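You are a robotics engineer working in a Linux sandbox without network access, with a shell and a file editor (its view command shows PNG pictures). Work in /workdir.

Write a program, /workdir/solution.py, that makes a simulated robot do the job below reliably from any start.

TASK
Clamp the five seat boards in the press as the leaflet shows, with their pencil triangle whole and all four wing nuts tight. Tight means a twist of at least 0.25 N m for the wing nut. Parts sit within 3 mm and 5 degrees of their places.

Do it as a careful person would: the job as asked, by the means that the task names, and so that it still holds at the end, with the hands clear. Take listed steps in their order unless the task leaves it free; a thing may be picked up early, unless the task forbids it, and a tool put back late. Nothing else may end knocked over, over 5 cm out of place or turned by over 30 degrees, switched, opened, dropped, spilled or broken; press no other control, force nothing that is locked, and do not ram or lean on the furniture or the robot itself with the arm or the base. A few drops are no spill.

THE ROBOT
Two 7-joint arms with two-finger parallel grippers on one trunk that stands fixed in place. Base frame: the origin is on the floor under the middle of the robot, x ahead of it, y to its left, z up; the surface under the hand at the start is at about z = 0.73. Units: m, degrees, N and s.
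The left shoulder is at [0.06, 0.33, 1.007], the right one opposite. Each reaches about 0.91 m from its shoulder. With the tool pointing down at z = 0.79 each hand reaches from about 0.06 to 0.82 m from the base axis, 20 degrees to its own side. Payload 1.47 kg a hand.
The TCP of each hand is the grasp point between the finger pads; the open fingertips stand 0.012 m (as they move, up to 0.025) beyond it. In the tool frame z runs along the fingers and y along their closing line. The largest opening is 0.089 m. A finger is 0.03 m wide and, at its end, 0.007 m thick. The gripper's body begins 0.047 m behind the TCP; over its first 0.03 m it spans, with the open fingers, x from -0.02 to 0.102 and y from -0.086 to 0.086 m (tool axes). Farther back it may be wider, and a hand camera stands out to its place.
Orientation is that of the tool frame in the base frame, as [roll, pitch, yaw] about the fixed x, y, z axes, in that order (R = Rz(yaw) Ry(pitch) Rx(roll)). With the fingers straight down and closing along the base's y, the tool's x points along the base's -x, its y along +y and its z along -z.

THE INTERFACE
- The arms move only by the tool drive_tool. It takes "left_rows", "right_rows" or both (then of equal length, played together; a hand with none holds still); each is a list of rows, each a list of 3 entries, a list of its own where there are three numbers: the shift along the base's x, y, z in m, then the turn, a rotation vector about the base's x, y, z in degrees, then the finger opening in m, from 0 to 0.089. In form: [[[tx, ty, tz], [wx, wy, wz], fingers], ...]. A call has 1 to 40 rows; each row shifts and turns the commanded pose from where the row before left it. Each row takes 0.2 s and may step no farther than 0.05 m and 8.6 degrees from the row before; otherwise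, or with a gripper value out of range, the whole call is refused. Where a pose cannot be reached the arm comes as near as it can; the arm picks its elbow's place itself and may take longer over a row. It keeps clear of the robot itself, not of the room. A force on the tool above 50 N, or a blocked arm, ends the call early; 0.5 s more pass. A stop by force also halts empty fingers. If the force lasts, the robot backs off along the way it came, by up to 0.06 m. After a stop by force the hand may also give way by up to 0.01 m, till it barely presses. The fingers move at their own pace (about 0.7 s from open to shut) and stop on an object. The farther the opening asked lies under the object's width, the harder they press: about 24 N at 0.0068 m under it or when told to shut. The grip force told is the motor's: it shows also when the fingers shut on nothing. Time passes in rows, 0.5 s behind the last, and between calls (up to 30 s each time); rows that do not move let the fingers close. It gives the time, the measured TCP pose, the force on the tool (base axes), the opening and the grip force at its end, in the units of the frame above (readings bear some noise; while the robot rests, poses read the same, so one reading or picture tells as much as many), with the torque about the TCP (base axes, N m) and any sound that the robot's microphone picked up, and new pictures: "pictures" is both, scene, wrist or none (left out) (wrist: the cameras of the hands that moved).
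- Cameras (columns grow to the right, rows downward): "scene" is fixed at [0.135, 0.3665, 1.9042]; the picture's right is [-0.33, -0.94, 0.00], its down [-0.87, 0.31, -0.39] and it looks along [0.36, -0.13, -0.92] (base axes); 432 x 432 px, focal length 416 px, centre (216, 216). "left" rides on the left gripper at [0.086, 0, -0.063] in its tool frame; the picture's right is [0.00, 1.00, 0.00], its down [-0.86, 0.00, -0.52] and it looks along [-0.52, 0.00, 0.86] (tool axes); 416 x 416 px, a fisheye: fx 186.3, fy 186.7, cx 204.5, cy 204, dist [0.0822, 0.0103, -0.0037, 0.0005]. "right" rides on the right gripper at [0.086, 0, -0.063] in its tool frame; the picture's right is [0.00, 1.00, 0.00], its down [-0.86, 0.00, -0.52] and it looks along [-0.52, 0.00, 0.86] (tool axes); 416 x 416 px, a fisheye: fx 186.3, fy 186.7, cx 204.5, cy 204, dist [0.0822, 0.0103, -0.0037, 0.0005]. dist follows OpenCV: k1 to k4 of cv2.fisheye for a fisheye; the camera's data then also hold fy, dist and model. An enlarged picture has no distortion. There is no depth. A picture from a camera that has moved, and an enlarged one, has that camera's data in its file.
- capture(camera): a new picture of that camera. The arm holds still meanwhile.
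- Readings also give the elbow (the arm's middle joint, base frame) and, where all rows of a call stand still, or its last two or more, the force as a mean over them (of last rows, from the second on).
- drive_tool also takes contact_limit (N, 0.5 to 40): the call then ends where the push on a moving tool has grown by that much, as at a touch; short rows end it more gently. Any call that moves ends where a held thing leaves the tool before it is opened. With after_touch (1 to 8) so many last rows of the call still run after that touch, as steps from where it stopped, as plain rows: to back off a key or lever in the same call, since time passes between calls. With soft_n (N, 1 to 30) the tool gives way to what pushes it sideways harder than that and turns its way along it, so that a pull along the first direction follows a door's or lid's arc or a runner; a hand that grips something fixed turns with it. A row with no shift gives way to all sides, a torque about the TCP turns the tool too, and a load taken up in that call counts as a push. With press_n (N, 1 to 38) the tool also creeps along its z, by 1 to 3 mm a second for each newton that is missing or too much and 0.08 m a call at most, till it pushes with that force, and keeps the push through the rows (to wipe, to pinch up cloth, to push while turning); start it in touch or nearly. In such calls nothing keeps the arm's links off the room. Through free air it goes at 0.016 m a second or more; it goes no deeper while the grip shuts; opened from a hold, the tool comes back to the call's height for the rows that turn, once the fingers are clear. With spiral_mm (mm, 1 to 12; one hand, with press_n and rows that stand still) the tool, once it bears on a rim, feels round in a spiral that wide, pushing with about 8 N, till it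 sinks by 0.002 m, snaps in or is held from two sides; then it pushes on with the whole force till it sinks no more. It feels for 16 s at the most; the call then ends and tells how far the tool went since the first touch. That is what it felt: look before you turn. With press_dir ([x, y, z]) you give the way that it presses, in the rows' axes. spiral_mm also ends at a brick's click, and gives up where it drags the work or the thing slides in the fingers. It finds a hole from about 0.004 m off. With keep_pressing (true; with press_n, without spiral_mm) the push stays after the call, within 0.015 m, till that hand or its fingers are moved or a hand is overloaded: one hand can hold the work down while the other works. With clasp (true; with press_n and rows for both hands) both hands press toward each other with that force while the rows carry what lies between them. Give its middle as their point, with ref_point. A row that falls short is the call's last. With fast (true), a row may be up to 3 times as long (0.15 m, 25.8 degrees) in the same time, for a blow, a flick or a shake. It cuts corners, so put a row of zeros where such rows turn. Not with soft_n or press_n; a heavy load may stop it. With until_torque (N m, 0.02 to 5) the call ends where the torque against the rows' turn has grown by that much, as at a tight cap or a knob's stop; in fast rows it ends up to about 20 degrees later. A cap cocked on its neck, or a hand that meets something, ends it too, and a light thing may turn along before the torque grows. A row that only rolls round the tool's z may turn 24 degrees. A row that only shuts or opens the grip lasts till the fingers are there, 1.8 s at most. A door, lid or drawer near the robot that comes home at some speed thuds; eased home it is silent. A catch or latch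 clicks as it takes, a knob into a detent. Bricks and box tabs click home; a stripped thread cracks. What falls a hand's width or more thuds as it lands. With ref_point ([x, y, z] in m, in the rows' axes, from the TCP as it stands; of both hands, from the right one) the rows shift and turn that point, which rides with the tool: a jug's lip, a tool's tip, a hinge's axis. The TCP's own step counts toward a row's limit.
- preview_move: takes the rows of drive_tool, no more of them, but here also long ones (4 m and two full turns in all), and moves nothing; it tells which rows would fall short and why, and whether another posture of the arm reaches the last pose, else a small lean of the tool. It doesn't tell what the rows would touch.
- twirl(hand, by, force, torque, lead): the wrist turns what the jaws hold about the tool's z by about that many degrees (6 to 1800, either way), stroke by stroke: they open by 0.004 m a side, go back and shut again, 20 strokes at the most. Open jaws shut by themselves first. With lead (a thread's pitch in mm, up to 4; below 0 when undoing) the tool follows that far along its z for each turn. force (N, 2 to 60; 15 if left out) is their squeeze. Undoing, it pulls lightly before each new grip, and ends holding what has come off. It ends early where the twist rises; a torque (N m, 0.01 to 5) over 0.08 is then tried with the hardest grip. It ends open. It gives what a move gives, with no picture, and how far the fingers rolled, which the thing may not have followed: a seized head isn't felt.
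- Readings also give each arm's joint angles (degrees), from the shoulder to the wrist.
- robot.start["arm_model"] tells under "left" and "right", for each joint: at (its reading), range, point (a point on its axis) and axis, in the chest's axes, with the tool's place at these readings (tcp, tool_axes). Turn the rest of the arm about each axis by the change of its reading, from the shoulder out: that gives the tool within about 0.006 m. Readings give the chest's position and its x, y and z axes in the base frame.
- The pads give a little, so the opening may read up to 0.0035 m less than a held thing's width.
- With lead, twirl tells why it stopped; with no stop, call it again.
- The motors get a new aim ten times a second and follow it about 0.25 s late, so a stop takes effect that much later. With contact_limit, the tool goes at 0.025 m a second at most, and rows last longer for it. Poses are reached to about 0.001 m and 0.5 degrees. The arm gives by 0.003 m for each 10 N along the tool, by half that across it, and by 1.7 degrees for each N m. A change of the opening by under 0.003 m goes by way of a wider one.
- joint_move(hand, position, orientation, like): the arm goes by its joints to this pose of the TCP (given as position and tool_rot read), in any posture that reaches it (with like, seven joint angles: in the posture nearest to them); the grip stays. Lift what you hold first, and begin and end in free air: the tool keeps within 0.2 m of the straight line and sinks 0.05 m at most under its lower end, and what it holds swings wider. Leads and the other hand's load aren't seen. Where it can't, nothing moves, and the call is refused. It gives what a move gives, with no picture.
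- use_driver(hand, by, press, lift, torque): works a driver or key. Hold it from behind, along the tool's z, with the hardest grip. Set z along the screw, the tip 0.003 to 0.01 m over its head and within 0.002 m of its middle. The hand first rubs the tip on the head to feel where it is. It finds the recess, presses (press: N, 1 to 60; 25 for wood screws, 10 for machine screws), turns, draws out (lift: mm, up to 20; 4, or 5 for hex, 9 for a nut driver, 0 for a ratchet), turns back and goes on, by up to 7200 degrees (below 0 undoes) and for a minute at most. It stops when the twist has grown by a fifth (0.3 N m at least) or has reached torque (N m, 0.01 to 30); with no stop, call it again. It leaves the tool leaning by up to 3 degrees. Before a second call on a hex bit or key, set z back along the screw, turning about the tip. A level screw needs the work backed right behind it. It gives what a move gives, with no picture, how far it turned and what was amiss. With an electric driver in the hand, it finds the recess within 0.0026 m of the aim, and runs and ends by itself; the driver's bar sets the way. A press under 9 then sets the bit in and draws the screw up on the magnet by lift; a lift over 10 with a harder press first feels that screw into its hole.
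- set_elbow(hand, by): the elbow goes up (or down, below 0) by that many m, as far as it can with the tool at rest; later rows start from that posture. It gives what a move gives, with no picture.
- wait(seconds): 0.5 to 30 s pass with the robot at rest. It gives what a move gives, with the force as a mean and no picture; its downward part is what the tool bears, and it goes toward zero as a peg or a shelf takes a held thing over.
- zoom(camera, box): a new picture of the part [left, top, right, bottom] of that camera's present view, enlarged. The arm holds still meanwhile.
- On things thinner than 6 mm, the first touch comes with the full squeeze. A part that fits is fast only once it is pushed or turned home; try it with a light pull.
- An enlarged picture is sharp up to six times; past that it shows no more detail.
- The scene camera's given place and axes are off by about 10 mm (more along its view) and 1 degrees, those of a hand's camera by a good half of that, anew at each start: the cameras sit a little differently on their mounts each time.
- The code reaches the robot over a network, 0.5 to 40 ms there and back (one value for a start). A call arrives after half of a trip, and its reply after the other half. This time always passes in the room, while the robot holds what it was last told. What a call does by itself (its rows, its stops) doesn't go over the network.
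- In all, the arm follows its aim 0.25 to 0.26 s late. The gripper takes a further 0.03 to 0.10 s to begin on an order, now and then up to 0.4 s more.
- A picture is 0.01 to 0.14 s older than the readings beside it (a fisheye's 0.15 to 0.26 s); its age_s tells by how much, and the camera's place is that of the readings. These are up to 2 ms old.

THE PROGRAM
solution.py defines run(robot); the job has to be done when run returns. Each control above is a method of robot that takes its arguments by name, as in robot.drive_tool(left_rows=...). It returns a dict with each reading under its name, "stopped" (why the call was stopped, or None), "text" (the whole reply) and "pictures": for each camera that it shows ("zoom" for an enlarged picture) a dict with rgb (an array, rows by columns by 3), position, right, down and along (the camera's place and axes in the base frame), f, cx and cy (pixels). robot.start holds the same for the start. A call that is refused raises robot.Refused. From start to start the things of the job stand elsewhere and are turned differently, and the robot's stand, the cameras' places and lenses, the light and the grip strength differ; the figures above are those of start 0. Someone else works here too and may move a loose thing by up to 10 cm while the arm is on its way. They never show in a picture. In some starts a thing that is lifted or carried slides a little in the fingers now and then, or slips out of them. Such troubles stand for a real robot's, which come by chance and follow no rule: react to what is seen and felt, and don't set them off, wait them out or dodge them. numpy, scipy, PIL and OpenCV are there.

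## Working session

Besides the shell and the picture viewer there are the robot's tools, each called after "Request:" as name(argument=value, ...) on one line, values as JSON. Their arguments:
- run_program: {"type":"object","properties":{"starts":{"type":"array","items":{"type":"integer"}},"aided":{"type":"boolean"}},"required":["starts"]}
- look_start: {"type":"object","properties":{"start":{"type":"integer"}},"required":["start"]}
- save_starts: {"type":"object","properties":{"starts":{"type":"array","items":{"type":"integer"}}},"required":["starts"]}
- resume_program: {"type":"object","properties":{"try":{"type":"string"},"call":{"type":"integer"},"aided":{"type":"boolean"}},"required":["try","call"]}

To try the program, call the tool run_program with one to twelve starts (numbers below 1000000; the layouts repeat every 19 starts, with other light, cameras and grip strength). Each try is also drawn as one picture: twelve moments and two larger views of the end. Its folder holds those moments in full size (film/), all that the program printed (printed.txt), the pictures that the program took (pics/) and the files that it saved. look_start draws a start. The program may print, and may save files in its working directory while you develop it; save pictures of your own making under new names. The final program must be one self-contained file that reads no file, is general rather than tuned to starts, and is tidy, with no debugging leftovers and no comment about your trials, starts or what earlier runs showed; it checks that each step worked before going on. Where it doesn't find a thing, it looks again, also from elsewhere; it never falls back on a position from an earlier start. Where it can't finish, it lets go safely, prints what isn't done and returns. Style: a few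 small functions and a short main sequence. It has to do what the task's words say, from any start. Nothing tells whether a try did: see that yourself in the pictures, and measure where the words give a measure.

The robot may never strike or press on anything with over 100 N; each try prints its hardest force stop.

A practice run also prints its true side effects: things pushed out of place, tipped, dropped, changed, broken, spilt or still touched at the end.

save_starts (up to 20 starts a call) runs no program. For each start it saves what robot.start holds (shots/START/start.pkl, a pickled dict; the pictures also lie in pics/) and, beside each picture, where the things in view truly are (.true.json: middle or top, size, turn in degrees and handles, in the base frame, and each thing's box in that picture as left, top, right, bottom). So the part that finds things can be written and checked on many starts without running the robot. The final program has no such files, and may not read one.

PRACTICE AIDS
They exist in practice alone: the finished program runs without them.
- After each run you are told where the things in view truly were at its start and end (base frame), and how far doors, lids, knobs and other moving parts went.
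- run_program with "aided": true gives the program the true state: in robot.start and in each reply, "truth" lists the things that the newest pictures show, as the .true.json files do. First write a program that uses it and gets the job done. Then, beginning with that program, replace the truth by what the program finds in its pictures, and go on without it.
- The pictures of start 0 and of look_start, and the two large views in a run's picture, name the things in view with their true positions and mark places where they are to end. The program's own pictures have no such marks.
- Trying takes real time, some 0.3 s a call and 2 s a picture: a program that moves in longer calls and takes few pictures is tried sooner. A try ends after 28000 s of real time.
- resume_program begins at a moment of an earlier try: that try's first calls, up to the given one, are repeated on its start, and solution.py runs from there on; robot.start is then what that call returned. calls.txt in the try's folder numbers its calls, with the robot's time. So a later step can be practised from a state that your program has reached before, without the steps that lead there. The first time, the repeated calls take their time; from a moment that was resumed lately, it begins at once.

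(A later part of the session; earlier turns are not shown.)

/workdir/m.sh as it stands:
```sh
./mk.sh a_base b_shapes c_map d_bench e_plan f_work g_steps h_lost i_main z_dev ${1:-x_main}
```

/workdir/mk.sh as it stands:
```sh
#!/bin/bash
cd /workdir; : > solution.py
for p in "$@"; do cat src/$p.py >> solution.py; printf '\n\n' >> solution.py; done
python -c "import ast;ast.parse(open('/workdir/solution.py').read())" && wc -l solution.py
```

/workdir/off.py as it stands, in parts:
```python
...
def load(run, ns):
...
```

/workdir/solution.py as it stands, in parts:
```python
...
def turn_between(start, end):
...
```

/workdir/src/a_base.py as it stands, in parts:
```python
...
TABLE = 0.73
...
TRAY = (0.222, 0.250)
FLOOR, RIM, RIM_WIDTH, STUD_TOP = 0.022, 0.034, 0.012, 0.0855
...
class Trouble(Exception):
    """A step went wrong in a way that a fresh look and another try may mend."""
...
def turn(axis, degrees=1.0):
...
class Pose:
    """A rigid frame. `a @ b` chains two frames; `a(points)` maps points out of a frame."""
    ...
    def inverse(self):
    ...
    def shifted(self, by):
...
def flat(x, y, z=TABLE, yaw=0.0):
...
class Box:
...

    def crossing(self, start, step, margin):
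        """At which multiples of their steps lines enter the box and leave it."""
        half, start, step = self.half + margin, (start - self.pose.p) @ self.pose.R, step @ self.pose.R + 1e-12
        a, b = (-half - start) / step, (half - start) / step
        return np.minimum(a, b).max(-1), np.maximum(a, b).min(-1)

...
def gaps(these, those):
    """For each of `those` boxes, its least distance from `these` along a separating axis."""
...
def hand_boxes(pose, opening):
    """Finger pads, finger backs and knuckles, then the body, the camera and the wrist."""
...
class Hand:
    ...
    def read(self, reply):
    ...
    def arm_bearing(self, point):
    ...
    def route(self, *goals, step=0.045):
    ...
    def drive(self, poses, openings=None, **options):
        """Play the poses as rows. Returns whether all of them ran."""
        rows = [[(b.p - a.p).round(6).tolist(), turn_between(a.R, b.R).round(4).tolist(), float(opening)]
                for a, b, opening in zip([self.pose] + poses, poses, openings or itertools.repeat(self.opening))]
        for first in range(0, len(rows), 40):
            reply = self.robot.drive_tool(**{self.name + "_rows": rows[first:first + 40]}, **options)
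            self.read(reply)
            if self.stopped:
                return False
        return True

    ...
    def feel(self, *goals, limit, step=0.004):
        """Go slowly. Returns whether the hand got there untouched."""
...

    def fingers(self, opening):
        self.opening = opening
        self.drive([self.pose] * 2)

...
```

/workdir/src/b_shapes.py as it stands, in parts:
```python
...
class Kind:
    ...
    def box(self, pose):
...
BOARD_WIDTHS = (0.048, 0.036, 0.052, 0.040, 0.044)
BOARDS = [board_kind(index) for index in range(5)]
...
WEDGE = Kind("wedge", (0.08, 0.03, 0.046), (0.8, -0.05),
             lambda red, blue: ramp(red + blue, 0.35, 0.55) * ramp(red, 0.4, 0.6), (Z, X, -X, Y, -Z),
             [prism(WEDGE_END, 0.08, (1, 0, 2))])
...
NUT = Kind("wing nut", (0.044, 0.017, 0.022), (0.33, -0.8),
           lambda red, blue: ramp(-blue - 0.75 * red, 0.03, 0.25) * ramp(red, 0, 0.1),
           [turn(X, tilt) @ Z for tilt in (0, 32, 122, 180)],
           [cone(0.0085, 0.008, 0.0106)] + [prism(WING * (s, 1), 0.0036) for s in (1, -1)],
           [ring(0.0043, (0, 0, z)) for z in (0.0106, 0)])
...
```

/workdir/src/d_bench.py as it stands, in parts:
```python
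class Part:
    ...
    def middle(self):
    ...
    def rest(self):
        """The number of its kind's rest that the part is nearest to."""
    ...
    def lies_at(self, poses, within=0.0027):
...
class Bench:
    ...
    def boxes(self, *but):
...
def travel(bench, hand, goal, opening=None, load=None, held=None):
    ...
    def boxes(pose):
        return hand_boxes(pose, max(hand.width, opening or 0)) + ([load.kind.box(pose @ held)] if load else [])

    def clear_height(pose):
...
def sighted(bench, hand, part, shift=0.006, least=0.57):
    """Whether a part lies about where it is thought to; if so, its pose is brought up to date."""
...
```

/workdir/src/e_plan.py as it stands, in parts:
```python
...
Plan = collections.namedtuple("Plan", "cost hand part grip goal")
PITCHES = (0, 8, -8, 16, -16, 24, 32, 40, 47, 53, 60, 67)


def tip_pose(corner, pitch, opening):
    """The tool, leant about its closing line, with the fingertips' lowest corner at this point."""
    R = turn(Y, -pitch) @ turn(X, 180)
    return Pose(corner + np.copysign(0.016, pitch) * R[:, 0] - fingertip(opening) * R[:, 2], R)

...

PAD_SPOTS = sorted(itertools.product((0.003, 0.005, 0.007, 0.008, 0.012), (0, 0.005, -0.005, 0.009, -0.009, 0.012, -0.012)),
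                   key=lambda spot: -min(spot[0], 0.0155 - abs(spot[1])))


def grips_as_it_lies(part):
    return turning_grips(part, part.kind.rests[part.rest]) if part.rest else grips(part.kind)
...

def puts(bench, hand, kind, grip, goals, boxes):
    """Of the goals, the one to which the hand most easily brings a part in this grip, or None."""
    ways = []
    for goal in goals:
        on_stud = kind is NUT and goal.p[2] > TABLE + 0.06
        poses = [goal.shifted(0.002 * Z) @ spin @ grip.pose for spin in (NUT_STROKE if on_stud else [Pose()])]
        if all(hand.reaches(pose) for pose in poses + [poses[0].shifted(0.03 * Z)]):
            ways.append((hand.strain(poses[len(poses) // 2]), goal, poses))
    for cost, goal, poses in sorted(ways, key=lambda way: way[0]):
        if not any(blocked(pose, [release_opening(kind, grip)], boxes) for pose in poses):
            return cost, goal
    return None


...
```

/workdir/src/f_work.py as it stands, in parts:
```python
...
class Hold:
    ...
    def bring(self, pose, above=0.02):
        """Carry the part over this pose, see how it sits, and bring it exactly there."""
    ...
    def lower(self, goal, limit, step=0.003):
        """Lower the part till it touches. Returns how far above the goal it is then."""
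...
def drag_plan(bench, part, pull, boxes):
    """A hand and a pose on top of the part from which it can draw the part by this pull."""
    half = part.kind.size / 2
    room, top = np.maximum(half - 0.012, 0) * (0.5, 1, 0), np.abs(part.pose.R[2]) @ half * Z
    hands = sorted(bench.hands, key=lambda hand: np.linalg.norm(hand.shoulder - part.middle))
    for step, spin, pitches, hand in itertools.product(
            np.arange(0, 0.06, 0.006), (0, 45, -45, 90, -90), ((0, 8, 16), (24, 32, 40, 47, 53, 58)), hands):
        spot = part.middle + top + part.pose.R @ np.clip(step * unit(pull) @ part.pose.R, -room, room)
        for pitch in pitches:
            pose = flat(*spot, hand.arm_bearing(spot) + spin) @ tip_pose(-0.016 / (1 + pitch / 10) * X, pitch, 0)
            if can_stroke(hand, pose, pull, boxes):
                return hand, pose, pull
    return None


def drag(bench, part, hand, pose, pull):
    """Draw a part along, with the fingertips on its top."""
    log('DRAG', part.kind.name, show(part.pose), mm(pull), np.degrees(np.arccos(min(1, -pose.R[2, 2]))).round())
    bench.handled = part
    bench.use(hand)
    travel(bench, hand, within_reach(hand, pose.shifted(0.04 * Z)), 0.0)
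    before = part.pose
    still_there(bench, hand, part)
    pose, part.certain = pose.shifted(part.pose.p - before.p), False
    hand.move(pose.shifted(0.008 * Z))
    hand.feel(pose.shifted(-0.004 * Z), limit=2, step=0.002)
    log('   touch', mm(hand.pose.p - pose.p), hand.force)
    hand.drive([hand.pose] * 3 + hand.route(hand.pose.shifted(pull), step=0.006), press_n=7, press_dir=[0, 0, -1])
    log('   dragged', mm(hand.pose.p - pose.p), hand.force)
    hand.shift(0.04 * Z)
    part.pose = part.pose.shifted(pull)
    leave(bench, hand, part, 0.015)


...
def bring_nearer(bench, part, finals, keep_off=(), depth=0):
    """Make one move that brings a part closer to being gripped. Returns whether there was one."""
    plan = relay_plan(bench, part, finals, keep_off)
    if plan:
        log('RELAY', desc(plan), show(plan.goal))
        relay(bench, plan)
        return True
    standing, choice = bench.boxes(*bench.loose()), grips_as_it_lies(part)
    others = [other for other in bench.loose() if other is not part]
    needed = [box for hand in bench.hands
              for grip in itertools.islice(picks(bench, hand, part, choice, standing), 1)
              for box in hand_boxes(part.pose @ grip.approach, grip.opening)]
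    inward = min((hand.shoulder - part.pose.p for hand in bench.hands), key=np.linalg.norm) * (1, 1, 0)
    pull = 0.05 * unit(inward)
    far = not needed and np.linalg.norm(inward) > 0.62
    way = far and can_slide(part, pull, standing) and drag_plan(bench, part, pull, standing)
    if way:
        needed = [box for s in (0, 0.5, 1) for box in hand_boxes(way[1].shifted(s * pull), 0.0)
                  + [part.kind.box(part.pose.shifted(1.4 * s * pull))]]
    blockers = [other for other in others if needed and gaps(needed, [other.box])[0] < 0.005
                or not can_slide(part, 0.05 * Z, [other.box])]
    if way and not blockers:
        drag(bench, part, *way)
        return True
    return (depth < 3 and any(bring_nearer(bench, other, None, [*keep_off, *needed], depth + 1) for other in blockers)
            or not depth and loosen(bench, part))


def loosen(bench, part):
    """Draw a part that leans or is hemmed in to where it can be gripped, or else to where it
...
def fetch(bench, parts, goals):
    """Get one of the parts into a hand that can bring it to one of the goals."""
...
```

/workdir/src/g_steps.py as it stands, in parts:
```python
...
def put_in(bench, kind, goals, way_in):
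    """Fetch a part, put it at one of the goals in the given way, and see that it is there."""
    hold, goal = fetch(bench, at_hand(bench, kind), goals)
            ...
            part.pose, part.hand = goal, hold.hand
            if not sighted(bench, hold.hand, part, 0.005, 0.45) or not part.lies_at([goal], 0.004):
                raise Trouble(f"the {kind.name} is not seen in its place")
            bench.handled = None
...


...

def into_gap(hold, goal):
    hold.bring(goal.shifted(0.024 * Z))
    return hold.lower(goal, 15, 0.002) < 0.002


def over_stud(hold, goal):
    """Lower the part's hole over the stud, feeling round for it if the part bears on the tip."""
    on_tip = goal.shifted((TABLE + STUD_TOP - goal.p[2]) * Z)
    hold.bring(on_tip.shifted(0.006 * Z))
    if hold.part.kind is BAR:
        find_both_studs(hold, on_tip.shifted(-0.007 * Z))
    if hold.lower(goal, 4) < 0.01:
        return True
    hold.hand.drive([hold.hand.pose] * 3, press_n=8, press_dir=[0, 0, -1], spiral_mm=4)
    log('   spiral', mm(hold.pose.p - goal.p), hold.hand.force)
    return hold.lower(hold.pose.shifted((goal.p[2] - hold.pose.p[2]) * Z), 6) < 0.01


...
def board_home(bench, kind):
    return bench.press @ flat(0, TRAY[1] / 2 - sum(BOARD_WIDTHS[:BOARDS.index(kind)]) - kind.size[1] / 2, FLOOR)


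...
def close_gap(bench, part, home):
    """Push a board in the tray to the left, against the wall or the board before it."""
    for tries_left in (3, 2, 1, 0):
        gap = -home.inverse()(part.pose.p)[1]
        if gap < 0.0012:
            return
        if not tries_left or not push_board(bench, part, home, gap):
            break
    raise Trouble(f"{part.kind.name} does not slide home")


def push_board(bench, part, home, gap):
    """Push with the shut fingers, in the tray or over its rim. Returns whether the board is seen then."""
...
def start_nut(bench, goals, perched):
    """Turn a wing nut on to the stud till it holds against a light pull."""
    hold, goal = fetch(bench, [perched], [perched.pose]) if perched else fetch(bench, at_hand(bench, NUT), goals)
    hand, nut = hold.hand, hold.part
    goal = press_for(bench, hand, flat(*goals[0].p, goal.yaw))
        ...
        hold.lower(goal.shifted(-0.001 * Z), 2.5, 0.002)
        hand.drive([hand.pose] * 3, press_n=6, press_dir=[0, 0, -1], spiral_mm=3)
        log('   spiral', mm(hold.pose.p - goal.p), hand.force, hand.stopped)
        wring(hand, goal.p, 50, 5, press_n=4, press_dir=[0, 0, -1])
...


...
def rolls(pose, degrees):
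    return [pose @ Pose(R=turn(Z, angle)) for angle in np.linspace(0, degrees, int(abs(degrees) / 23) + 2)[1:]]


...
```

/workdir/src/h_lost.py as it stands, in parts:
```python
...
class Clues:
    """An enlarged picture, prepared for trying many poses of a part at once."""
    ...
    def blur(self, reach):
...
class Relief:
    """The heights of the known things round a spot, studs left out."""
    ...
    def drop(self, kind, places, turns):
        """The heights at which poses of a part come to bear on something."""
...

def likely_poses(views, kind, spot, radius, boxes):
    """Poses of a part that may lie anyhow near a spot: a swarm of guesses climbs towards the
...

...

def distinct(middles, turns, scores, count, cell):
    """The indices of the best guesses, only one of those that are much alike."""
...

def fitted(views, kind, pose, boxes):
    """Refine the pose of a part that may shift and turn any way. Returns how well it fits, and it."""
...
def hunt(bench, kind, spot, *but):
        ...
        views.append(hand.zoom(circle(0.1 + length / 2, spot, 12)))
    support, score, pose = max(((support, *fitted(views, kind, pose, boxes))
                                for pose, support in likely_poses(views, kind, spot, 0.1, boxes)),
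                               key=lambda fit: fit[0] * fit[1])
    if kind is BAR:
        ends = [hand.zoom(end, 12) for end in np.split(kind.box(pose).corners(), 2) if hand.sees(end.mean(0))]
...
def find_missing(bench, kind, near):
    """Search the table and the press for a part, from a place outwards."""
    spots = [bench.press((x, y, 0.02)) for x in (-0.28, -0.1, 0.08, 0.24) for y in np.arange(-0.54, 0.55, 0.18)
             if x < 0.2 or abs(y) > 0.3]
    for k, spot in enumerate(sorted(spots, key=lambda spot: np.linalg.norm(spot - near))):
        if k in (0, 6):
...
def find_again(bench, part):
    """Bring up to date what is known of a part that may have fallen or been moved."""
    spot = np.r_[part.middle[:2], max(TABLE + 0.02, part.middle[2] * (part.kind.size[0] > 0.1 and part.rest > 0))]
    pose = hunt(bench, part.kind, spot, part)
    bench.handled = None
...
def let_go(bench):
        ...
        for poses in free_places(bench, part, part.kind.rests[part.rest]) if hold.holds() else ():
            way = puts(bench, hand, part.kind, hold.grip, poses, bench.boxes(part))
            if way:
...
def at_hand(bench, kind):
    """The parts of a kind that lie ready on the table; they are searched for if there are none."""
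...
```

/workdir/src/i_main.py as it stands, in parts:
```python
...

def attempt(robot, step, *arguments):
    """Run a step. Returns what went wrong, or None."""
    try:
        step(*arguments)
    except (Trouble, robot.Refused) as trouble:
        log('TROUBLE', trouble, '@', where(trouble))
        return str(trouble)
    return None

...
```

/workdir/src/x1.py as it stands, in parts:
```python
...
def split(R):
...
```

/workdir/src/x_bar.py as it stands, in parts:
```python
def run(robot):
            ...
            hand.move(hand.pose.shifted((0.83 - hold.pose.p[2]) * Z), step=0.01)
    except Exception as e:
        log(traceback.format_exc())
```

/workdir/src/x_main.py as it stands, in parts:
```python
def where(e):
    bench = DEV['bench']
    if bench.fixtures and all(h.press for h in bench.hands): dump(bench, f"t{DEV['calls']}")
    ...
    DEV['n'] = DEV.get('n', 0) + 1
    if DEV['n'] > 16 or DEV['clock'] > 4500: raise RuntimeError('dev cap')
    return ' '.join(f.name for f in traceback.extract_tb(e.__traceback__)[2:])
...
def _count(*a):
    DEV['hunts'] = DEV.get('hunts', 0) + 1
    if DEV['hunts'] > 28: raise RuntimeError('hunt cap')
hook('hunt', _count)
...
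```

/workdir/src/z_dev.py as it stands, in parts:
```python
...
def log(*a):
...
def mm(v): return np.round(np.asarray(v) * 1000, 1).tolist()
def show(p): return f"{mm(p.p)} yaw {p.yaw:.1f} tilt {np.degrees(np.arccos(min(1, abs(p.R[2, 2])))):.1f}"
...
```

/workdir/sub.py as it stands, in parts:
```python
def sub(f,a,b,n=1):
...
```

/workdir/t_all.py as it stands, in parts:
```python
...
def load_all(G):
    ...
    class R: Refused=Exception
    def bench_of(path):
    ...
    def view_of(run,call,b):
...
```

```bash
cd /workdir; python - <<'E'
from sub import sub
sub('g_steps','''def into_gap(hold, goal):
    hold.bring(goal.shifted(0.024 * Z))
    return hold.lower(goal, 15, 0.002) < 0.002
''','''def into_gap(hold, goal):
    """Press the wedge down beside the last board and slide it to the middle of its gap."""
    hold.bring(goal.shifted(0.024 * Z))
    if hold.lower(goal, 15, 0.002) > 0.002:
        return False
    for _ in range(4):
        miss = goal.inverse()(hold.pose.p)[0]
        log('   centring', mm(miss), hold.hand.force)
        if abs(miss) < 0.0006:
            break
        hold.hand.feel(hold.hand.pose.shifted(-miss * goal.R[:, 0]), limit=10, step=0.001)
    return True
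''')
sub('g_steps','''            if not sighted(bench, hold.hand, part, 0.005, 0.45) or not part.lies_at([goal], 0.004):
''','''            leeway = 0.0022 if kind is WEDGE else 0.004
            if not sighted(bench, hold.hand, part, 0.005, 0.45) or not part.lies_at([goal], leeway):
''')
sub('a_base','''    def crossing(self, start, step, margin):''','''    def contains(self, point):
        return (np.abs(self.pose.inverse()(point)) < self.half).all()

    def crossing(self, start, step, margin):''')
sub('h_lost','''    support, score, pose = max(((support, *fitted(views, kind, pose, boxes))
                                for pose, support in likely_poses(views, kind, spot, 0.1, boxes)),
                               key=lambda fit: fit[0] * fit[1])
''','''    fits = [(support, *fitted(views, kind, pose, boxes))
            for pose, support in likely_poses(views, kind, spot, 0.1, boxes)]
    fits = [fit for fit in fits if not any(known.box.contains(fit[2](kind.middle))
                                           for known in bench.parts if known not in but)]
    if not fits:
        return None
    support, score, pose = max(fits, key=lambda fit: fit[0] * fit[1])
''')
E
cat sub.py; cat > t_h217.py <<'E'
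from t_all import *
load_all(globals())
run='028_start217'; b=bench_of(f'runs/{run}/state/step4.pkl')
print([(p.kind.name,mm(p.pose.p),p.placed) for p in b.parts if p.kind in BOARDS])
calls=[l.split() for l in open(f'runs/{run}/calls.txt') if 334<=int(l.split()[0])<=346]
print(calls)
E
python t_h217.py
```

```text
def sub(f,a,b,n=1):
    f='/workdir/src/'+f+'.py'; s=open(f).read(); assert s.count(a)>=1,(f,a); assert n==0 or s.count(a)==n,(f,a,s.count(a)); open(f,'w').write(s.replace(a,b))
[('board 2', [694.1, 205.7, 752.0], True), ('board 1', [694.1, 247.8, 752.0], True), ('board 3', [694.3, 161.8, 752.0], True), ('board 4', [695.2, 115.7, 752.0], True), ('board 5', [385.5, 410.5, 730.0], False)]
[['334', '389.6', 's', 'drive_tool'], ['335', '394.1', 's', 'drive_tool'], ['336', '394.1', 's', 'zoom'], ['337', '398.2', 's', 'drive_tool'], ['338', '398.2', 's', 'zoom'], ['339', '402.4', 's', 'drive_tool'], ['340', '402.4', 's', 'zoom'], ['341', '416.7', 's', 'drive_tool'], ['342', '416.7', 's', 'zoom'], ['343', '420.8', 's', 'drive_tool'], ['344', '420.9', 's', 'zoom'], ['345', '425.0', 's', 'drive_tool'], ['346', '425.0', 's', 'zoom']]
```

```bash
cd /workdir; cat > t_h217.py <<'E'
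from t_all import *
load_all(globals())
run='028_start217'; b=bench_of(f'runs/{run}/state/step4.pkl')
b.parts=[p for p in b.parts if p.kind is not BOARDS[4]]
for calls,spot in (((342,344,346),(.5951,.1464,.75)),((336,338,340),(.7751,.1467,.75))):
    views=[view_of(run,c,b) for c in calls]; kind=BOARDS[4]; boxes=b.boxes(); spot=np.array(spot)
    for pose,support in likely_poses(views,kind,spot,0.1,boxes):
        sc,p=fitted(views,kind,pose,boxes)
        print(round(support,2),round(sc,2),show(pose),'->',show(p),mm(p(kind.middle)),any(k.box.contains(p(kind.middle)) for k in b.parts), round(1000*gaps([kind.box(p)],[k.box for k in b.parts]).min(),1))
E
python t_h217.py
```

```text
0.59 1.0 [695.2, 115.9, 772.8] yaw 0.1 tilt 1.8 -> [695.3, 117.4, 772.9] yaw 0.2 tilt 2.3 [695.2, 117.0, 762.9] True -20.3
0.57 1.0 [695.2, 115.4, 753.2] yaw 0.0 tilt 2.9 -> [695.2, 115.4, 753.2] yaw 0.0 tilt 2.9 [695.2, 115.9, 763.2] True -19.9
0.55 0.91 [695.2, 115.3, 753.2] yaw -0.0 tilt 1.7 -> [695.2, 115.3, 753.2] yaw -0.0 tilt 1.7 [695.1, 115.5, 763.2] True -19.9
0.38 0.56 [682.7, 96.8, 795.8] yaw -0.4 tilt 87.5 -> [684.4, 96.2, 797.2] yaw -0.0 tilt 88.6 [684.4, 106.2, 797.0] False 0.8
0.38 0.6 [680.0, 112.8, 809.5] yaw 3.3 tilt 9.1 -> [679.9, 110.4, 810.2] yaw 2.3 tilt 15.2 [678.1, 112.2, 800.5] False -5.0
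0.57 0.0 [695.0, 116.7, 773.7] yaw 0.2 tilt 4.4 -> [695.0, 117.6, 770.7] yaw 0.1 tilt 8.4 [695.0, 116.1, 760.8] True -21.8
0.56 0.0 [695.4, 117.2, 774.6] yaw 0.5 tilt 6.7 -> [695.1, 118.2, 772.9] yaw 0.2 tilt 1.0 [695.1, 118.0, 762.9] True -19.6
0.54 0.0 [694.2, 115.7, 753.8] yaw 180.0 tilt 4.5 -> [694.2, 116.3, 751.8] yaw -179.9 tilt 3.3 [694.3, 116.9, 761.8] True -21.0
0.39 0.75 [693.5, 248.4, 767.5] yaw 0.0 tilt 12.1 -> [694.6, 247.0, 768.3] yaw -0.2 tilt 15.5 [694.8, 249.6, 777.9] False -11.5
0.38 0.55 [688.5, 119.5, 796.0] yaw -176.4 tilt 24.9 -> [690.0, 120.6, 795.8] yaw -176.6 tilt 27.4 [685.5, 121.5, 804.6] False -27.4
```

```bash
cd /workdir; python - <<'E'
from sub import sub
sub('f_work','''        seen = hand.pose.inverse() @ pose
        log('   in hand', round(score, 2), mm(pose.p - self.pose.p), turn_between(self.held.R, seen.R).round(2), 'moved',''','''        log('   in hand', round(score, 2), mm(pose.p - self.pose.p), turn_between(self.held.R, (hand.pose.inverse() @ pose).R).round(2), 'moved',''')
E
cat > final.py <<'E'
import re,ast,sys
parts='a_base b_shapes c_map d_bench e_plan f_work g_steps h_lost i_main'.split()
text='\n\n\n'.join(''.join(l for l in open(f'src/{p}.py') if not l.lstrip().startswith('log(')).strip('\n') for p in parts)+'\n'
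tree=ast.parse(text)
open(sys.argv[1] if len(sys.argv)>1 else 'solution.py','w').write(text)
print(len(text.splitlines()),'lines')
for n,l in enumerate(text.splitlines(),1):
    if len(l)>110: print('LONG',n,len(l),l.strip()[:70])
import builtins,symtable
names={n.id for n in ast.walk(tree) if isinstance(n,ast.Name) and isinstance(n.ctx,ast.Load)}|{n.attr for n in ast.walk(tree) if isinstance(n,ast.Attribute) and isinstance(n.ctx,ast.Load)}
top=symtable.symtable(text,'s','exec'); defined={s.get_name() for s in top.get_symbols() if s.is_assigned() or s.is_imported() or s.is_namespace()}
def walk(t):
    for s in t.get_symbols():
        if s.is_global() and s.is_referenced() and s.get_name() not in defined and not hasattr(builtins,s.get_name()): print('UNDEFINED',t.get_name(),s.get_name())
    for c in t.get_children(): walk(c)
walk(top)
for d in defined-names-{'run'}: print('UNUSED global',d)
for f in ast.walk(tree):
    if isinstance(f,ast.FunctionDef):
        if f.name not in names and not f.name.startswith('__') and f.name!='run': print('UNUSED def',f.name)
        loads={n.id for n in ast.walk(f) if isinstance(n,ast.Name) and isinstance(n.ctx,ast.Load)}
        stores={n.id for n in ast.walk(f) if isinstance(n,ast.Name) and isinstance(n.ctx,ast.Store)}|{a.arg for a in f.args.args}
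        for s in stores-loads-{'_','self'}: print('UNUSED local',f.name,s)
        if f.end_lineno-f.lineno>30: print('BIG',f.name,f.end_lineno-f.lineno)
for a in {n.attr for n in ast.walk(tree) if isinstance(n,ast.Attribute) and isinstance(n.ctx,ast.Store)}-names: print('UNUSED attr',a)
E
python final.py /tmp/final.py; python -m pyflakes --version 2>&1 | head -1
```

```text
2079 lines
LONG 117 111 half, start, step = self.half + margin, (start - self.pose.p) @ self.p
LONG 318 113 for a, b, opening in zip([self.pose] + poses, poses, openings or itert
LONG 870 111 return hand_boxes(pose, max(hand.width, opening or 0)) + ([load.kind.b
LONG 1156 124 PAD_SPOTS = sorted(itertools.product((0.003, 0.005, 0.007, 0.008, 0.01
LONG 1420 113 pose = flat(*spot, hand.arm_bearing(spot) + spin) @ tip_pose(-0.016 / 
LONG 1436 114 hand.drive([hand.pose] * 3 + hand.route(hand.pose.shifted(pull), step=
LONG 1471 118 return (depth < 3 and any(bring_nearer(bench, other, None, [*keep_off,
LONG 1602 112 return bench.press @ flat(0, TRAY[1] / 2 - sum(BOARD_WIDTHS[:BOARDS.in
LONG 1669 113 hold, goal = fetch(bench, [perched], [perched.pose]) if perched else f
LONG 1711 111 return [pose @ Pose(R=turn(Z, angle)) for angle in np.linspace(0, degr
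LONG 1859 117 rests = np.array([rest.R for rest in kind.rests[:1] + kind.rests])[rng
LONG 1881 112 middles[better], turns[better], scores[better] = near[chosen], turned[
LONG 1941 111 spots = [bench.press((x, y, 0.02)) for x in (-0.28, -0.1, 0.08, 0.24) 
LONG 1955 114 spot = np.r_[part.middle[:2], max(TABLE + 0.02, part.middle[2] * (part
UNDEFINED top self
UNDEFINED top points
UNDEFINED top margin
UNDEFINED top enters
UNDEFINED top leaves
UNUSED local puts bench
BIG likely_poses 41
python3.13: No module named pyflakes
```

```bash
cd /workdir; cp -r src src_bak2; python - <<'E'
from sub import sub
import re
sub('a_base','''        half, start, step = self.half + margin, (start - self.pose.p) @ self.pose.R, step @ self.pose.R + 1e-12
''','''        half, start, step = self.half + margin, self.pose.inverse()(start), step @ self.pose.R + 1e-12
''')
sub('a_base','''        rows = [[(b.p - a.p).round(6).tolist(), turn_between(a.R, b.R).round(4).tolist(), float(opening)]
                for a, b, opening in zip([self.pose] + poses, poses, openings or itertools.repeat(self.opening))]
''','''        openings = openings or itertools.repeat(self.opening)
        rows = [[(b.p - a.p).round(6).tolist(), turn_between(a.R, b.R).round(4).tolist(), float(opening)]
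                for a, b, opening in zip([self.pose] + poses, poses, openings)]
''')
sub('a_base','''    def fingers(self, opening):''','''    def bear_down(self, force, poses=(), **options):
        """Press straight down with this force, and keep it up through the poses."""
        self.drive([self.pose] * 3 + list(poses), press_n=force, press_dir=[0, 0, -1], **options)

    def fingers(self, opening):''')
sub('d_bench','''        return hand_boxes(pose, max(hand.width, opening or 0)) + ([load.kind.box(pose @ held)] if load else [])
''','''        carried = [load.kind.box(pose @ held)] if load else []
        return hand_boxes(pose, max(hand.width, opening or 0)) + carried
''')
sub('e_plan','''PAD_SPOTS = sorted(itertools.product((0.003, 0.005, 0.007, 0.008, 0.012), (0, 0.005, -0.005, 0.009, -0.009, 0.012, -0.012)),
                   key=lambda spot: -min(spot[0], 0.0155 - abs(spot[1])))


''','')
sub('e_plan','''PITCHES = (0, 8, -8, 16, -16, 24, 32, 40, 47, 53, 60, 67)
''','''PITCHES = (0, 8, -8, 16, -16, 24, 32, 40, 47, 53, 60, 67)
# Where on the pads a part may be held, as depth and offset, the surest first.
PAD_SPOTS = sorted(itertools.product((0.003, 0.005, 0.007, 0.008, 0.012),
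                                     (0, 0.005, -0.005, 0.009, -0.009, 0.012, -0.012)),
                   key=lambda spot: -min(spot[0], 0.0155 - abs(spot[1])))
NUT_STROKE = [Pose(R=turn(Z, -angle)) for angle in (0, 30, 60)]
''')
sub('e_plan','''    return None


NUT_STROKE = [Pose(R=turn(Z, -angle)) for angle in (0, 30, 60)]
''','''    return None
''')
sub('e_plan','def puts(bench, hand,','def puts(hand,')
sub('e_plan','puts(bench, hand,','puts(hand,',0)
sub('h_lost','puts(bench, hand,','puts(hand,',0)
sub('f_work','''            pose = flat(*spot, hand.arm_bearing(spot) + spin) @ tip_pose(-0.016 / (1 + pitch / 10) * X, pitch, 0)
''','''            tips = tip_pose(-0.016 / (1 + pitch / 10) * X, pitch, 0)
            pose = flat(*spot, hand.arm_bearing(spot) + spin) @ tips
''')
sub('f_work','''    hand.drive([hand.pose] * 3 + hand.route(hand.pose.shifted(pull), step=0.006), press_n=7, press_dir=[0, 0, -1])
''','''    hand.bear_down(7, hand.route(hand.pose.shifted(pull), step=0.006))
''')
sub('f_work','''    return (depth < 3 and any(bring_nearer(bench, other, None, [*keep_off, *needed], depth + 1) for other in blockers)
            or not depth and loosen(bench, part))
''','''    keep_off = [*keep_off, *needed]
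    if depth < 3 and any(bring_nearer(bench, other, None, keep_off, depth + 1) for other in blockers):
        return True
    return not depth and loosen(bench, part)
''')
sub('g_steps','''    hold.hand.drive([hold.hand.pose] * 3, press_n=8, press_dir=[0, 0, -1], spiral_mm=4)
''','''    hold.hand.bear_down(8, spiral_mm=4)
''')
sub('g_steps','''        hand.drive([hand.pose] * 3, press_n=6, press_dir=[0, 0, -1], spiral_mm=3)
''','''        hand.bear_down(6, spiral_mm=3)
''')
sub('g_steps','''    return bench.press @ flat(0, TRAY[1] / 2 - sum(BOARD_WIDTHS[:BOARDS.index(kind)]) - kind.size[1] / 2, FLOOR)
''','''    edge = TRAY[1] / 2 - sum(BOARD_WIDTHS[:BOARDS.index(kind)])
    return bench.press @ flat(0, edge - kind.size[1] / 2, FLOOR)
''')
sub('g_steps','''    for tries_left in (3, 2, 1, 0):
        gap = -home.inverse()(part.pose.p)[1]
        if gap < 0.0012:
            return
        if not tries_left or not push_board(bench, part, home, gap):
            break
    raise Trouble(f"{part.kind.name} does not slide home")
''','''    pushes = 0
    while (gap := -home.inverse()(part.pose.p)[1]) > 0.0012:
        if pushes == 3 or not push_board(bench, part, home, gap):
            raise Trouble(f"{part.kind.name} does not slide home")
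        pushes += 1
''')
sub('g_steps','''    """Turn a wing nut on to the stud till it holds against a light pull."""
    hold, goal = fetch(bench, [perched], [perched.pose]) if perched else fetch(bench, at_hand(bench, NUT), goals)
''','''    """Turn a wing nut on to the stud till it holds against a light pull. `perched` is a nut
    that sits loose on the stud's tip, or None."""
    nuts, places = ([perched], [perched.pose]) if perched else (at_hand(bench, NUT), goals)
    hold, goal = fetch(bench, nuts, places)
''')
sub('g_steps','''    return [pose @ Pose(R=turn(Z, angle)) for angle in np.linspace(0, degrees, int(abs(degrees) / 23) + 2)[1:]]
''','''    """Poses a row apart that roll the tool about its own axis."""
    angles = np.linspace(0, degrees, int(abs(degrees) / 23) + 2)[1:]
    return [pose @ Pose(R=turn(Z, angle)) for angle in angles]
''')
s=open('src/h_lost.py').read()
a=s.index('def likely_poses'); b=s.index('def distinct')
new='''class Swarm:
    """Guesses at the pose of a part that may lie anyhow near a spot. A guess is the part's middle,
    with its height over what lies under it as the third number, and its turn."""

    def __init__(self, views, kind, spot, boxes, radius=0.1, count=30000):
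        self.kind, self.rng = kind, np.random.default_rng(1)
        self.clues, self.relief = [Clues(view, kind, spot) for view in views], Relief(spot, boxes)
        self.middles = spot * (1, 1, 0) + self.rng.uniform(-radius, radius, (count, 3)) * (1, 1, 0)
        self.middles[:, 2] = np.maximum(self.rng.uniform(-0.2, 0.06, count), 0)
        rests = np.array([rest.R for rest in kind.rests[:1] + kind.rests])
        rests = rests[self.rng.integers(len(rests), size=count)]
        leans = self.jolts(12 * (self.rng.random((count, 1)) < 0.5), count)
        self.turns, self.scores = leans @ self.jolts(1000 * Z, count) @ rests, np.zeros(count)

    def jolts(self, spread, count):
        return Rotation.from_rotvec(self.rng.normal(size=(count, 3)) * spread, degrees=True).as_matrix()

    def places(self, middles, turns):
        places = middles - turns @ self.kind.middle
        places[:, 2] = self.relief.drop(self.kind, places, turns) + middles[:, 2]
        return places

    def judge(self, middles, turns):
        places = self.places(middles, turns)
        return np.mean([clues.support(places, turns) for clues in self.clues], 0) * (1 - 1.5 * middles[:, 2])

    def thin_out(self, reach, kept):
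        """Keep the best guesses, and only one of those that are much alike."""
        for clues in self.clues:
            clues.blur(reach)
        scores = np.concatenate([self.judge(self.middles[k:k + 3000], self.turns[k:k + 3000])
                                 for k in range(0, len(self.turns), 3000)])
        order = np.argsort(-scores)
        keys = np.c_[self.middles / (2 * reach), np.abs(self.turns[:, 2]) * 2, np.abs(self.turns[:, 0, 0]) * 3]
        best = order[np.sort(np.unique(keys[order].round(), axis=0, return_index=True)[1])[:kept]]
        self.middles, self.turns, self.scores = self.middles[best], self.turns[best], scores[best]

    def climb(self, reach):
        """Try poses near each guess and keep the better ones."""
        rng, brood = self.rng, 3000 // len(self.turns)
        middles, turns = self.middles.repeat(brood, 0), self.turns.repeat(brood, 0)
        count = len(turns)
        steps = reach * rng.uniform(0.2, 1.6, (count, 1))
        middles += rng.normal(size=(count, 3)) * steps * (rng.random((count, 3)) < 0.6)
        middles[:, 2] = middles[:, 2].clip(0, 0.07) * (rng.random(count) < 0.8)
        spread = steps * 115 / self.kind.size[[1, 0, 0]] * (rng.random((count, 3)) < 0.5)
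        turns = turns @ self.jolts(spread, count)
        scores = self.judge(middles, turns).reshape(-1, brood)
        better = scores.max(1) > self.scores
        chosen = (scores.argmax(1) + brood * np.arange(len(scores)))[better]
        self.middles[better], self.turns[better] = middles[chosen], turns[chosen]
        self.scores[better] = scores.max(1)[better]

    def likely_poses(self):
        """The few poses that the pictures support best, each with its support."""
        size = np.sqrt(self.kind.size[0] / NUT.size[0])
        for reach, kept in ((0.005, 500), (0.003, 120), (0.0018, 30), (0.001, 10)):
            self.thin_out(reach * size, kept)
            for _ in range(10):
                self.climb(reach * size)
        places = self.places(self.middles, self.turns)
        return [(Pose(places[k], self.turns[k]), self.scores[k]) for k in np.argsort(-self.scores)[:5]]


'''
c=s.index('def fitted')
open('src/h_lost.py','w').write(s[:a]+new+s[c:])
sub('h_lost','likely_poses(views, kind, spot, 0.1, boxes)]','Swarm(views, kind, spot, boxes).likely_poses()]')
sub('h_lost','''    spots = [bench.press((x, y, 0.02)) for x in (-0.28, -0.1, 0.08, 0.24) for y in np.arange(-0.54, 0.55, 0.18)
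             if x < 0.2 or abs(y) > 0.3]
''','''    spots = [bench.press((x, y, 0.02)) for x in (-0.28, -0.1, 0.08, 0.24)
             for y in np.arange(-0.54, 0.55, 0.18) if x < 0.2 or abs(y) > 0.3]
''')
sub('h_lost','''    spot = np.r_[part.middle[:2], max(TABLE + 0.02, part.middle[2] * (part.kind.size[0] > 0.1 and part.rest > 0))]
''','''    stands_tall = part.kind.size[0] > 0.1 and part.rest > 0
    spot = np.r_[part.middle[:2], max(TABLE + 0.02, part.middle[2] * stands_tall)]
''')
sub('i_main','''    """Run a step. Returns what went wrong, or None."""
    try:
        step(*arguments)
    except (Trouble, robot.Refused) as trouble:
        log('TROUBLE', trouble, '@', where(trouble))
        return str(trouble)
''','''    """Run a step. Returns what went wrong, or None; no fault may leave a part in the air."""
    try:
        step(*arguments)
    except Exception as trouble:
        log('TROUBLE', trouble, '@', where(trouble))
        return str(trouble) or type(trouble).__name__
''')
s=open('src/i_main.py').read().replace('attempt(robot, ','attempt(')
open('src/i_main.py','w').write(s)
sub('z_dev',"raise RuntimeError('dev cap')","raise Cap('dev cap')")
sub('z_dev',"def where(e):\n","class Cap(BaseException): pass\ndef where(e):\n    if not isinstance(e, Trouble): log(traceback.format_exc()); print('EXC', repr(e)[:80], end='; ')\n")
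sub('x_main',"raise RuntimeError('hunt cap')","raise Cap('hunt cap')")
sub('x_main',"except Exception as e:","except (Exception, Cap) as e:")
E
python final.py /tmp/final.py; sed -i 's/likely_poses(views,kind,spot,0.1,boxes)/Swarm(views,kind,spot,boxes).likely_poses()/' t_h217.py; python t_h217.py; cat src/i_main.py
```

```text
2103 lines
LONG 1885 111 keys = np.c_[self.middles / (2 * reach), np.abs(self.turns[:, 2]) * 2,
UNDEFINED top self
UNDEFINED top points
UNDEFINED top margin
UNDEFINED top enters
UNDEFINED top leaves
0.59 1.0 [695.2, 115.9, 772.8] yaw 0.1 tilt 1.8 -> [695.3, 117.4, 772.9] yaw 0.2 tilt 2.3 [695.2, 117.0, 762.9] True -20.3
0.57 1.0 [695.2, 115.4, 753.2] yaw 0.0 tilt 2.9 -> [695.2, 115.4, 753.2] yaw 0.0 tilt 2.9 [695.2, 115.9, 763.2] True -19.9
0.55 0.91 [695.2, 115.3, 753.2] yaw -0.0 tilt 1.7 -> [695.2, 115.3, 753.2] yaw -0.0 tilt 1.7 [695.1, 115.5, 763.2] True -19.9
0.38 0.56 [682.7, 96.8, 795.8] yaw -0.4 tilt 87.5 -> [684.4, 96.2, 797.2] yaw -0.0 tilt 88.6 [684.4, 106.2, 797.0] False 0.8
0.38 0.6 [680.0, 112.8, 809.5] yaw 3.3 tilt 9.1 -> [679.9, 110.4, 810.2] yaw 2.3 tilt 15.2 [678.1, 112.2, 800.5] False -5.0
0.57 0.0 [695.0, 116.7, 773.7] yaw 0.2 tilt 4.4 -> [695.0, 117.6, 770.7] yaw 0.1 tilt 8.4 [695.0, 116.1, 760.8] True -21.8
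0.56 0.0 [695.4, 117.2, 774.6] yaw 0.5 tilt 6.7 -> [695.1, 118.2, 772.9] yaw 0.2 tilt 1.0 [695.1, 118.0, 762.9] True -19.6
0.54 0.0 [694.2, 115.7, 753.8] yaw 180.0 tilt 4.5 -> [694.2, 116.3, 751.8] yaw -179.9 tilt 3.3 [694.3, 116.9, 761.8] True -21.0
0.39 0.75 [693.5, 248.4, 767.5] yaw 0.0 tilt 12.1 -> [694.6, 247.0, 768.3] yaw -0.2 tilt 15.5 [694.8, 249.6, 777.9] False -11.5
0.38 0.55 [688.5, 119.5, 796.0] yaw -176.4 tilt 24.9 -> [690.0, 120.6, 795.8] yaw -176.6 tilt 27.4 [685.5, 121.5, 804.6] False -27.4
# ---------------------------------------------------------------- the job

def attempt(step, *arguments):
    """Run a step. Returns what went wrong, or None; no fault may leave a part in the air."""
    try:
        step(*arguments)
    except Exception as trouble:
        log('TROUBLE', trouble, '@', where(trouble))
        return str(trouble) or type(trouble).__name__
    return None


def do_job(bench, after_trouble):
    if after_trouble:
        let_go(bench)
    if not all(hand.press for hand in bench.hands):
        get_bearings(bench)
        find_parts(bench, STOCK, surveys())
    elif after_trouble:
        take_stock(bench)
    assemble(bench)


def report(bench, trouble):
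    placed = collections.Counter(part.kind for part in bench.parts if part.placed)
    left = [kind.name for kind in (collections.Counter(STOCK) - placed).elements()]
    print(f"Not finished: {trouble}.")
    print(f"Not yet in place: {', '.join(left) or 'nothing'}. The wing nuts are not yet tight.")


def run(robot):
    bench, troubles = Bench(robot), []
    while trouble := attempt(do_job, bench, bool(troubles)):
        troubles.append(trouble)
        if len(troubles) == 40 or troubles[-6:] == [trouble] * 6:
            report(bench, trouble)
            break
    for _ in range(3):
        attempt(let_go, bench)
    for hand in bench.hands:
        attempt(park, bench, hand)Traceback (most recent call last):
  File "<stdin>", line 186, in <module>
  File "/workdir/sub.py", line 2, in sub
    f='/workdir/src/'+f+'.py'; s=open(f).read(); assert s.count(a)>=1,(f,a); assert n==0 or s.count(a)==n,(f,a,s.count(a)); open(f,'w').write(s.replace(a,b))
                                                        ^^^^^^^^^^^^^
AssertionError: ('/workdir/src/z_dev.py', "raise RuntimeError('dev cap')")
```

```bash
cd /workdir; python - <<'E'
from sub import sub
sub('x_main',"raise RuntimeError('dev cap')","raise Cap('dev cap')")
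sub('x_main',"def where(e):\n","class Cap(BaseException): pass\ndef where(e):\n    if not isinstance(e, Trouble): log(traceback.format_exc()); print('EXC', repr(e)[:80], end='; ')\n")
sub('x_main',"raise RuntimeError('hunt cap')","raise Cap('hunt cap')")
sub('x_main',"except Exception as e:","except (Exception, Cap) as e:")
sub('h_lost','''        keys = np.c_[self.middles / (2 * reach), np.abs(self.turns[:, 2]) * 2, np.abs(self.turns[:, 0, 0]) * 3]
''','''        keys = np.c_[self.middles / (2 * reach), abs(self.turns[:, 2]) * 2, abs(self.turns[:, 0, 0]) * 3]
''')
E
python final.py /tmp/final.py; ./m.sh
```

```text
2103 lines
UNDEFINED top self
UNDEFINED top points
UNDEFINED top margin
UNDEFINED top enters
UNDEFINED top leaves
2255 solution.py
```

Request:
run_program(starts=[1006,1007,219,220])

```text
start 1006: the program ran to its end; ended at 1776 s after 895 calls; force stops 0; side effects: none; picture: runs/029_start1006/film.png
truly, at the start (base frame, m): seat board middle [0.651, 0.432, 0.74], turned 1.0 degrees; seat board middle [0.873, 0.459, 0.74], turned -29.0 degrees; seat board middle [0.343, 0.39, 0.74], turned 120.0 degrees; seat board middle [0.726, 0.381, 0.74], turned 176.0 degrees; seat board middle [0.535, 0.378, 0.74], turned -3.0 degrees; wedge block middle [0.783, -0.467, 0.753], turned -62.0 degrees; clamping bar middle [0.639, -0.159, 0.743], turned -1.0 degrees; clamping bar middle [0.64, -0.369, 0.743], turned 94.0 degrees; thick washer middle [0.731, -0.328, 0.734], turned 73.0 degrees; thick washer middle [0.403, -0.277, 0.734], turned 60.0 degrees; thick washer middle [0.707, -0.257, 0.734], turned -34.0 degrees; thick washer middle [0.578, -0.277, 0.734], turned 131.0 degrees; wing nut middle [0.335, -0.191, 0.741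], turned 3.0 degrees; wing nut middle [0.4, -0.169, 0.741], turned 80.0 degrees; wing nut middle [0.909, -0.353, 0.741], turned -148.0 degrees; wing nut middle [0.744, -0.207, 0.741], turned 173.0 degrees
truly, at the end (base frame, m): seat board middle [0.645, 0.148, 0.762], turned -90.0 degrees; seat board middle [0.645, 0.106, 0.762], turned -90.0 degrees; seat board middle [0.645, 0.062, 0.762], turned -90.0 degrees; seat board middle [0.644, 0.016, 0.762], turned -90.0 degrees; seat board middle [0.645, -0.026, 0.762], turned -90.0 degrees; wedge block middle [0.645, -0.064, 0.775], turned -90.0 degrees; clamping bar middle [0.57, 0.047, 0.785], turned 90.0 degrees; clamping bar middle [0.72, 0.046, 0.785], turned -90.0 degrees; thick washer middle [0.721, -0.105, 0.802], turned 84.0 degrees; thick washer middle [0.719, 0.199, 0.802], turned 146.0 degrees; thick washer middle [0.571, -0.105, 0.802], turned 12.0 degrees; thick washer middle [0.57, 0.2, 0.802], turned 176.0 degrees; wing nut middle [0.57, 0.199, 0.817], turned -14.0 degrees; wing nut middle [0.72, 0.199, 0.817], turned 169.0 degrees; wing nut middle [0.57, -0.105, 0.816], turned 152.0 degrees; wing nut middle [0.72, -0.105, 0.816], turned 159.0 degrees
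T 1 board 4 is not where it was; T 5 F; T 5 F; T 6 F; T 6 F; T 8 F; T 11 F; T 11 F; done 1768.2

start 1007: the program ran to its end; ended at 1813 s after 927 calls; force stops 0; side effects: none; picture: runs/029_start1007/film.png
truly, at the start (base frame, m): seat board middle [0.654, 0.53, 0.74], turned 6.0 degrees; seat board middle [0.807, 0.587, 0.74], turned -3.0 degrees; seat board middle [0.404, 0.156, 0.74], turned -169.0 degrees; seat board middle [0.726, 0.535, 0.74], turned 180.0 degrees; seat board middle [0.467, 0.523, 0.74], turned -125.0 degrees; wedge block middle [0.908, -0.218, 0.753], turned 23.0 degrees; clamping bar middle [0.657, -0.031, 0.743], turned 0.0 degrees; clamping bar middle [0.74, -0.094, 0.743], turned 3.0 degrees; thick washer middle [0.759, -0.163, 0.734], turned 165.0 degrees; thick washer middle [0.454, -0.012, 0.734], turned -164.0 degrees; thick washer middle [0.42, -0.174, 0.734], turned -110.0 degrees; thick washer middle [0.584, -0.332, 0.734], turned -67.0 degrees; wing nut middle [0.333, -0.017, 0.741], turned 95.0 degrees; wing nut middle [0.61, -0.252, 0.741], turned -63.0 degrees; wing nut middle [0.492, -0.127, 0.741], turned 174.0 degrees; wing nut middle [0.398, -0.236, 0.741], turned 53.0 degrees
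truly, at the end (base frame, m): seat board middle [0.645, 0.298, 0.762], turned -90.0 degrees; seat board middle [0.645, 0.256, 0.762], turned -90.0 degrees; seat board middle [0.645, 0.212, 0.762], turned -90.0 degrees; seat board middle [0.645, 0.166, 0.762], turned -90.0 degrees; seat board middle [0.645, 0.124, 0.762], turned -90.0 degrees; wedge block middle [0.646, 0.086, 0.775], turned 90.0 degrees; clamping bar middle [0.72, 0.197, 0.785], turned -90.0 degrees; clamping bar middle [0.57, 0.198, 0.785], turned 90.0 degrees; thick washer middle [0.571, 0.045, 0.802], turned -162.0 degrees; thick washer middle [0.72, 0.349, 0.802], turned -137.0 degrees; thick washer middle [0.721, 0.044, 0.802], turned -90.0 degrees; thick washer middle [0.57, 0.35, 0.802], turned 41.0 degrees; wing nut middle [0.72, 0.349, 0.817], turned -165.0 degrees; wing nut middle [0.57, 0.045, 0.816], turned -2.0 degrees; wing nut middle [0.72, 0.045, 0.816], turned 105.0 degrees; wing nut middle [0.57, 0.349, 0.817], turned 164.0 degrees
T 0 F; T 0 F; T 1 F; T 1 F; T 5 F; T 5 F; T 8 washer is not in fingers; T 10 F; done 1805.8

start 219: the program ran to its end; ended at 1359 s after 664 calls; force stops 0; side effects: none; picture: runs/029_start219/film.png
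truly, at the start (base frame, m): seat board middle [0.66, 0.411, 0.74], turned -2.0 degrees; seat board middle [0.834, 0.453, 0.74], turned -166.0 degrees; seat board middle [0.398, 0.466, 0.74], turned -28.0 degrees; seat board middle [0.733, 0.434, 0.74], turned -180.0 degrees; seat board middle [0.546, 0.4, 0.74], turned -5.0 degrees; wedge block middle [0.709, -0.394, 0.753], turned 62.0 degrees; clamping bar middle [0.656, -0.146, 0.743], turned 2.0 degrees; clamping bar middle [0.647, -0.205, 0.743], turned 0.0 degrees; thick washer middle [0.437, -0.255, 0.734], turned 9.0 degrees; thick washer middle [0.486, -0.289, 0.734], turned 34.0 degrees; thick washer middle [0.595, -0.364, 0.734], turned 144.0 degrees; thick washer middle [0.482, -0.392, 0.734], turned 146.0 degrees; wing nut middle [0.544, -0.411, 0.741], turned 93.0 degrees; wing nut middle [0.348, -0.023, 0.741], turned 105.0 degrees; wing nut middle [0.777, -0.294, 0.741], turned 55.0 degrees; wing nut middle [0.613, -0.422, 0.741], turned 123.0 degrees
truly, at the end (base frame, m): seat board middle [0.645, 0.198, 0.762], turned -90.0 degrees; seat board middle [0.645, 0.156, 0.762], turned -90.0 degrees; seat board middle [0.645, 0.112, 0.762], turned -90.0 degrees; seat board middle [0.644, 0.066, 0.762], turned -90.0 degrees; seat board middle [0.645, 0.024, 0.762], turned -90.0 degrees; wedge block middle [0.645, -0.013, 0.775], turned 90.0 degrees; clamping bar middle [0.72, 0.098, 0.785], turned -90.0 degrees; clamping bar middle [0.569, 0.096, 0.785], turned 90.0 degrees; thick washer middle [0.72, 0.25, 0.802], turned 63.0 degrees; thick washer middle [0.72, -0.055, 0.802], turned 49.0 degrees; thick washer middle [0.57, -0.055, 0.802], turned -162.0 degrees; wing nut middle [0.57, 0.249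, 0.817], turned -23.0 degrees; wing nut middle [0.72, 0.249, 0.817], turned 168.0 degrees; wing nut middle [0.57, -0.055, 0.816], turned -10.0 degrees; wing nut middle [0.72, -0.055, 0.816], turned 162.0 degrees; back post middle [0.533, -0.673, 0.744], turned -90.0 degrees
done 1351.9

start 220: the program ran to its end; ended at 1290 s after 614 calls; force stops 0; side effects: none; picture: runs/029_start220/film.png
truly, at the start (base frame, m): seat board middle [0.664, 0.4, 0.74], turned 1.0 degrees; seat board middle [0.836, 0.41, 0.74], turned 168.0 degrees; seat board middle [0.398, 0.269, 0.74], turned 10.0 degrees; seat board middle [0.745, 0.361, 0.74], turned 180.0 degrees; seat board middle [0.533, 0.371, 0.74], turned -2.0 degrees; wedge block middle [0.6, -0.368, 0.753], turned 8.0 degrees; clamping bar middle [0.71, -0.195, 0.743], turned -1.0 degrees; clamping bar middle [0.657, -0.247, 0.743], turned 0.0 degrees; thick washer middle [0.376, -0.052, 0.734], turned -141.0 degrees; thick washer middle [0.52, -0.322, 0.734], turned 78.0 degrees; thick washer middle [0.391, -0.235, 0.734], turned -125.0 degrees; thick washer middle [0.77, -0.296, 0.734], turned 138.0 degrees; wing nut middle [0.419, -0.477, 0.741], turned 77.0 degrees; wing nut middle [0.326, -0.184, 0.741], turned 132.0 degrees; wing nut middle [0.695, -0.45, 0.741], turned -130.0 degrees; wing nut middle [0.896, -0.279, 0.741], turned -40.0 degrees
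truly, at the end (base frame, m): seat board middle [0.646, 0.148, 0.762], turned -90.0 degrees; seat board middle [0.645, 0.106, 0.762], turned -90.0 degrees; seat board middle [0.644, 0.062, 0.762], turned -90.0 degrees; seat board middle [0.644, 0.016, 0.762], turned -90.0 degrees; seat board middle [0.646, -0.026, 0.762], turned -90.0 degrees; wedge block middle [0.645, -0.063, 0.775], turned 90.0 degrees; clamping bar middle [0.72, 0.048, 0.785], turned 90.0 degrees; clamping bar middle [0.57, 0.047, 0.785], turned 90.0 degrees; thick washer middle [0.571, 0.198, 0.802], turned -126.0 degrees; thick washer middle [0.72, -0.105, 0.802], turned 81.0 degrees; thick washer middle [0.571, -0.105, 0.802], turned 162.0 degrees; wing nut middle [0.57, 0.199, 0.817], turned -83.0 degrees; wing nut middle [0.72, 0.199, 0.817], turned 174.0 degrees; wing nut middle [0.72, -0.105, 0.816], turned -169.0 degrees; wing nut middle [0.57, -0.105, 0.816], turned -93.0 degrees; back post middle [0.533, -0.723, 0.744], turned -90.0 degrees
done 1283.3
```

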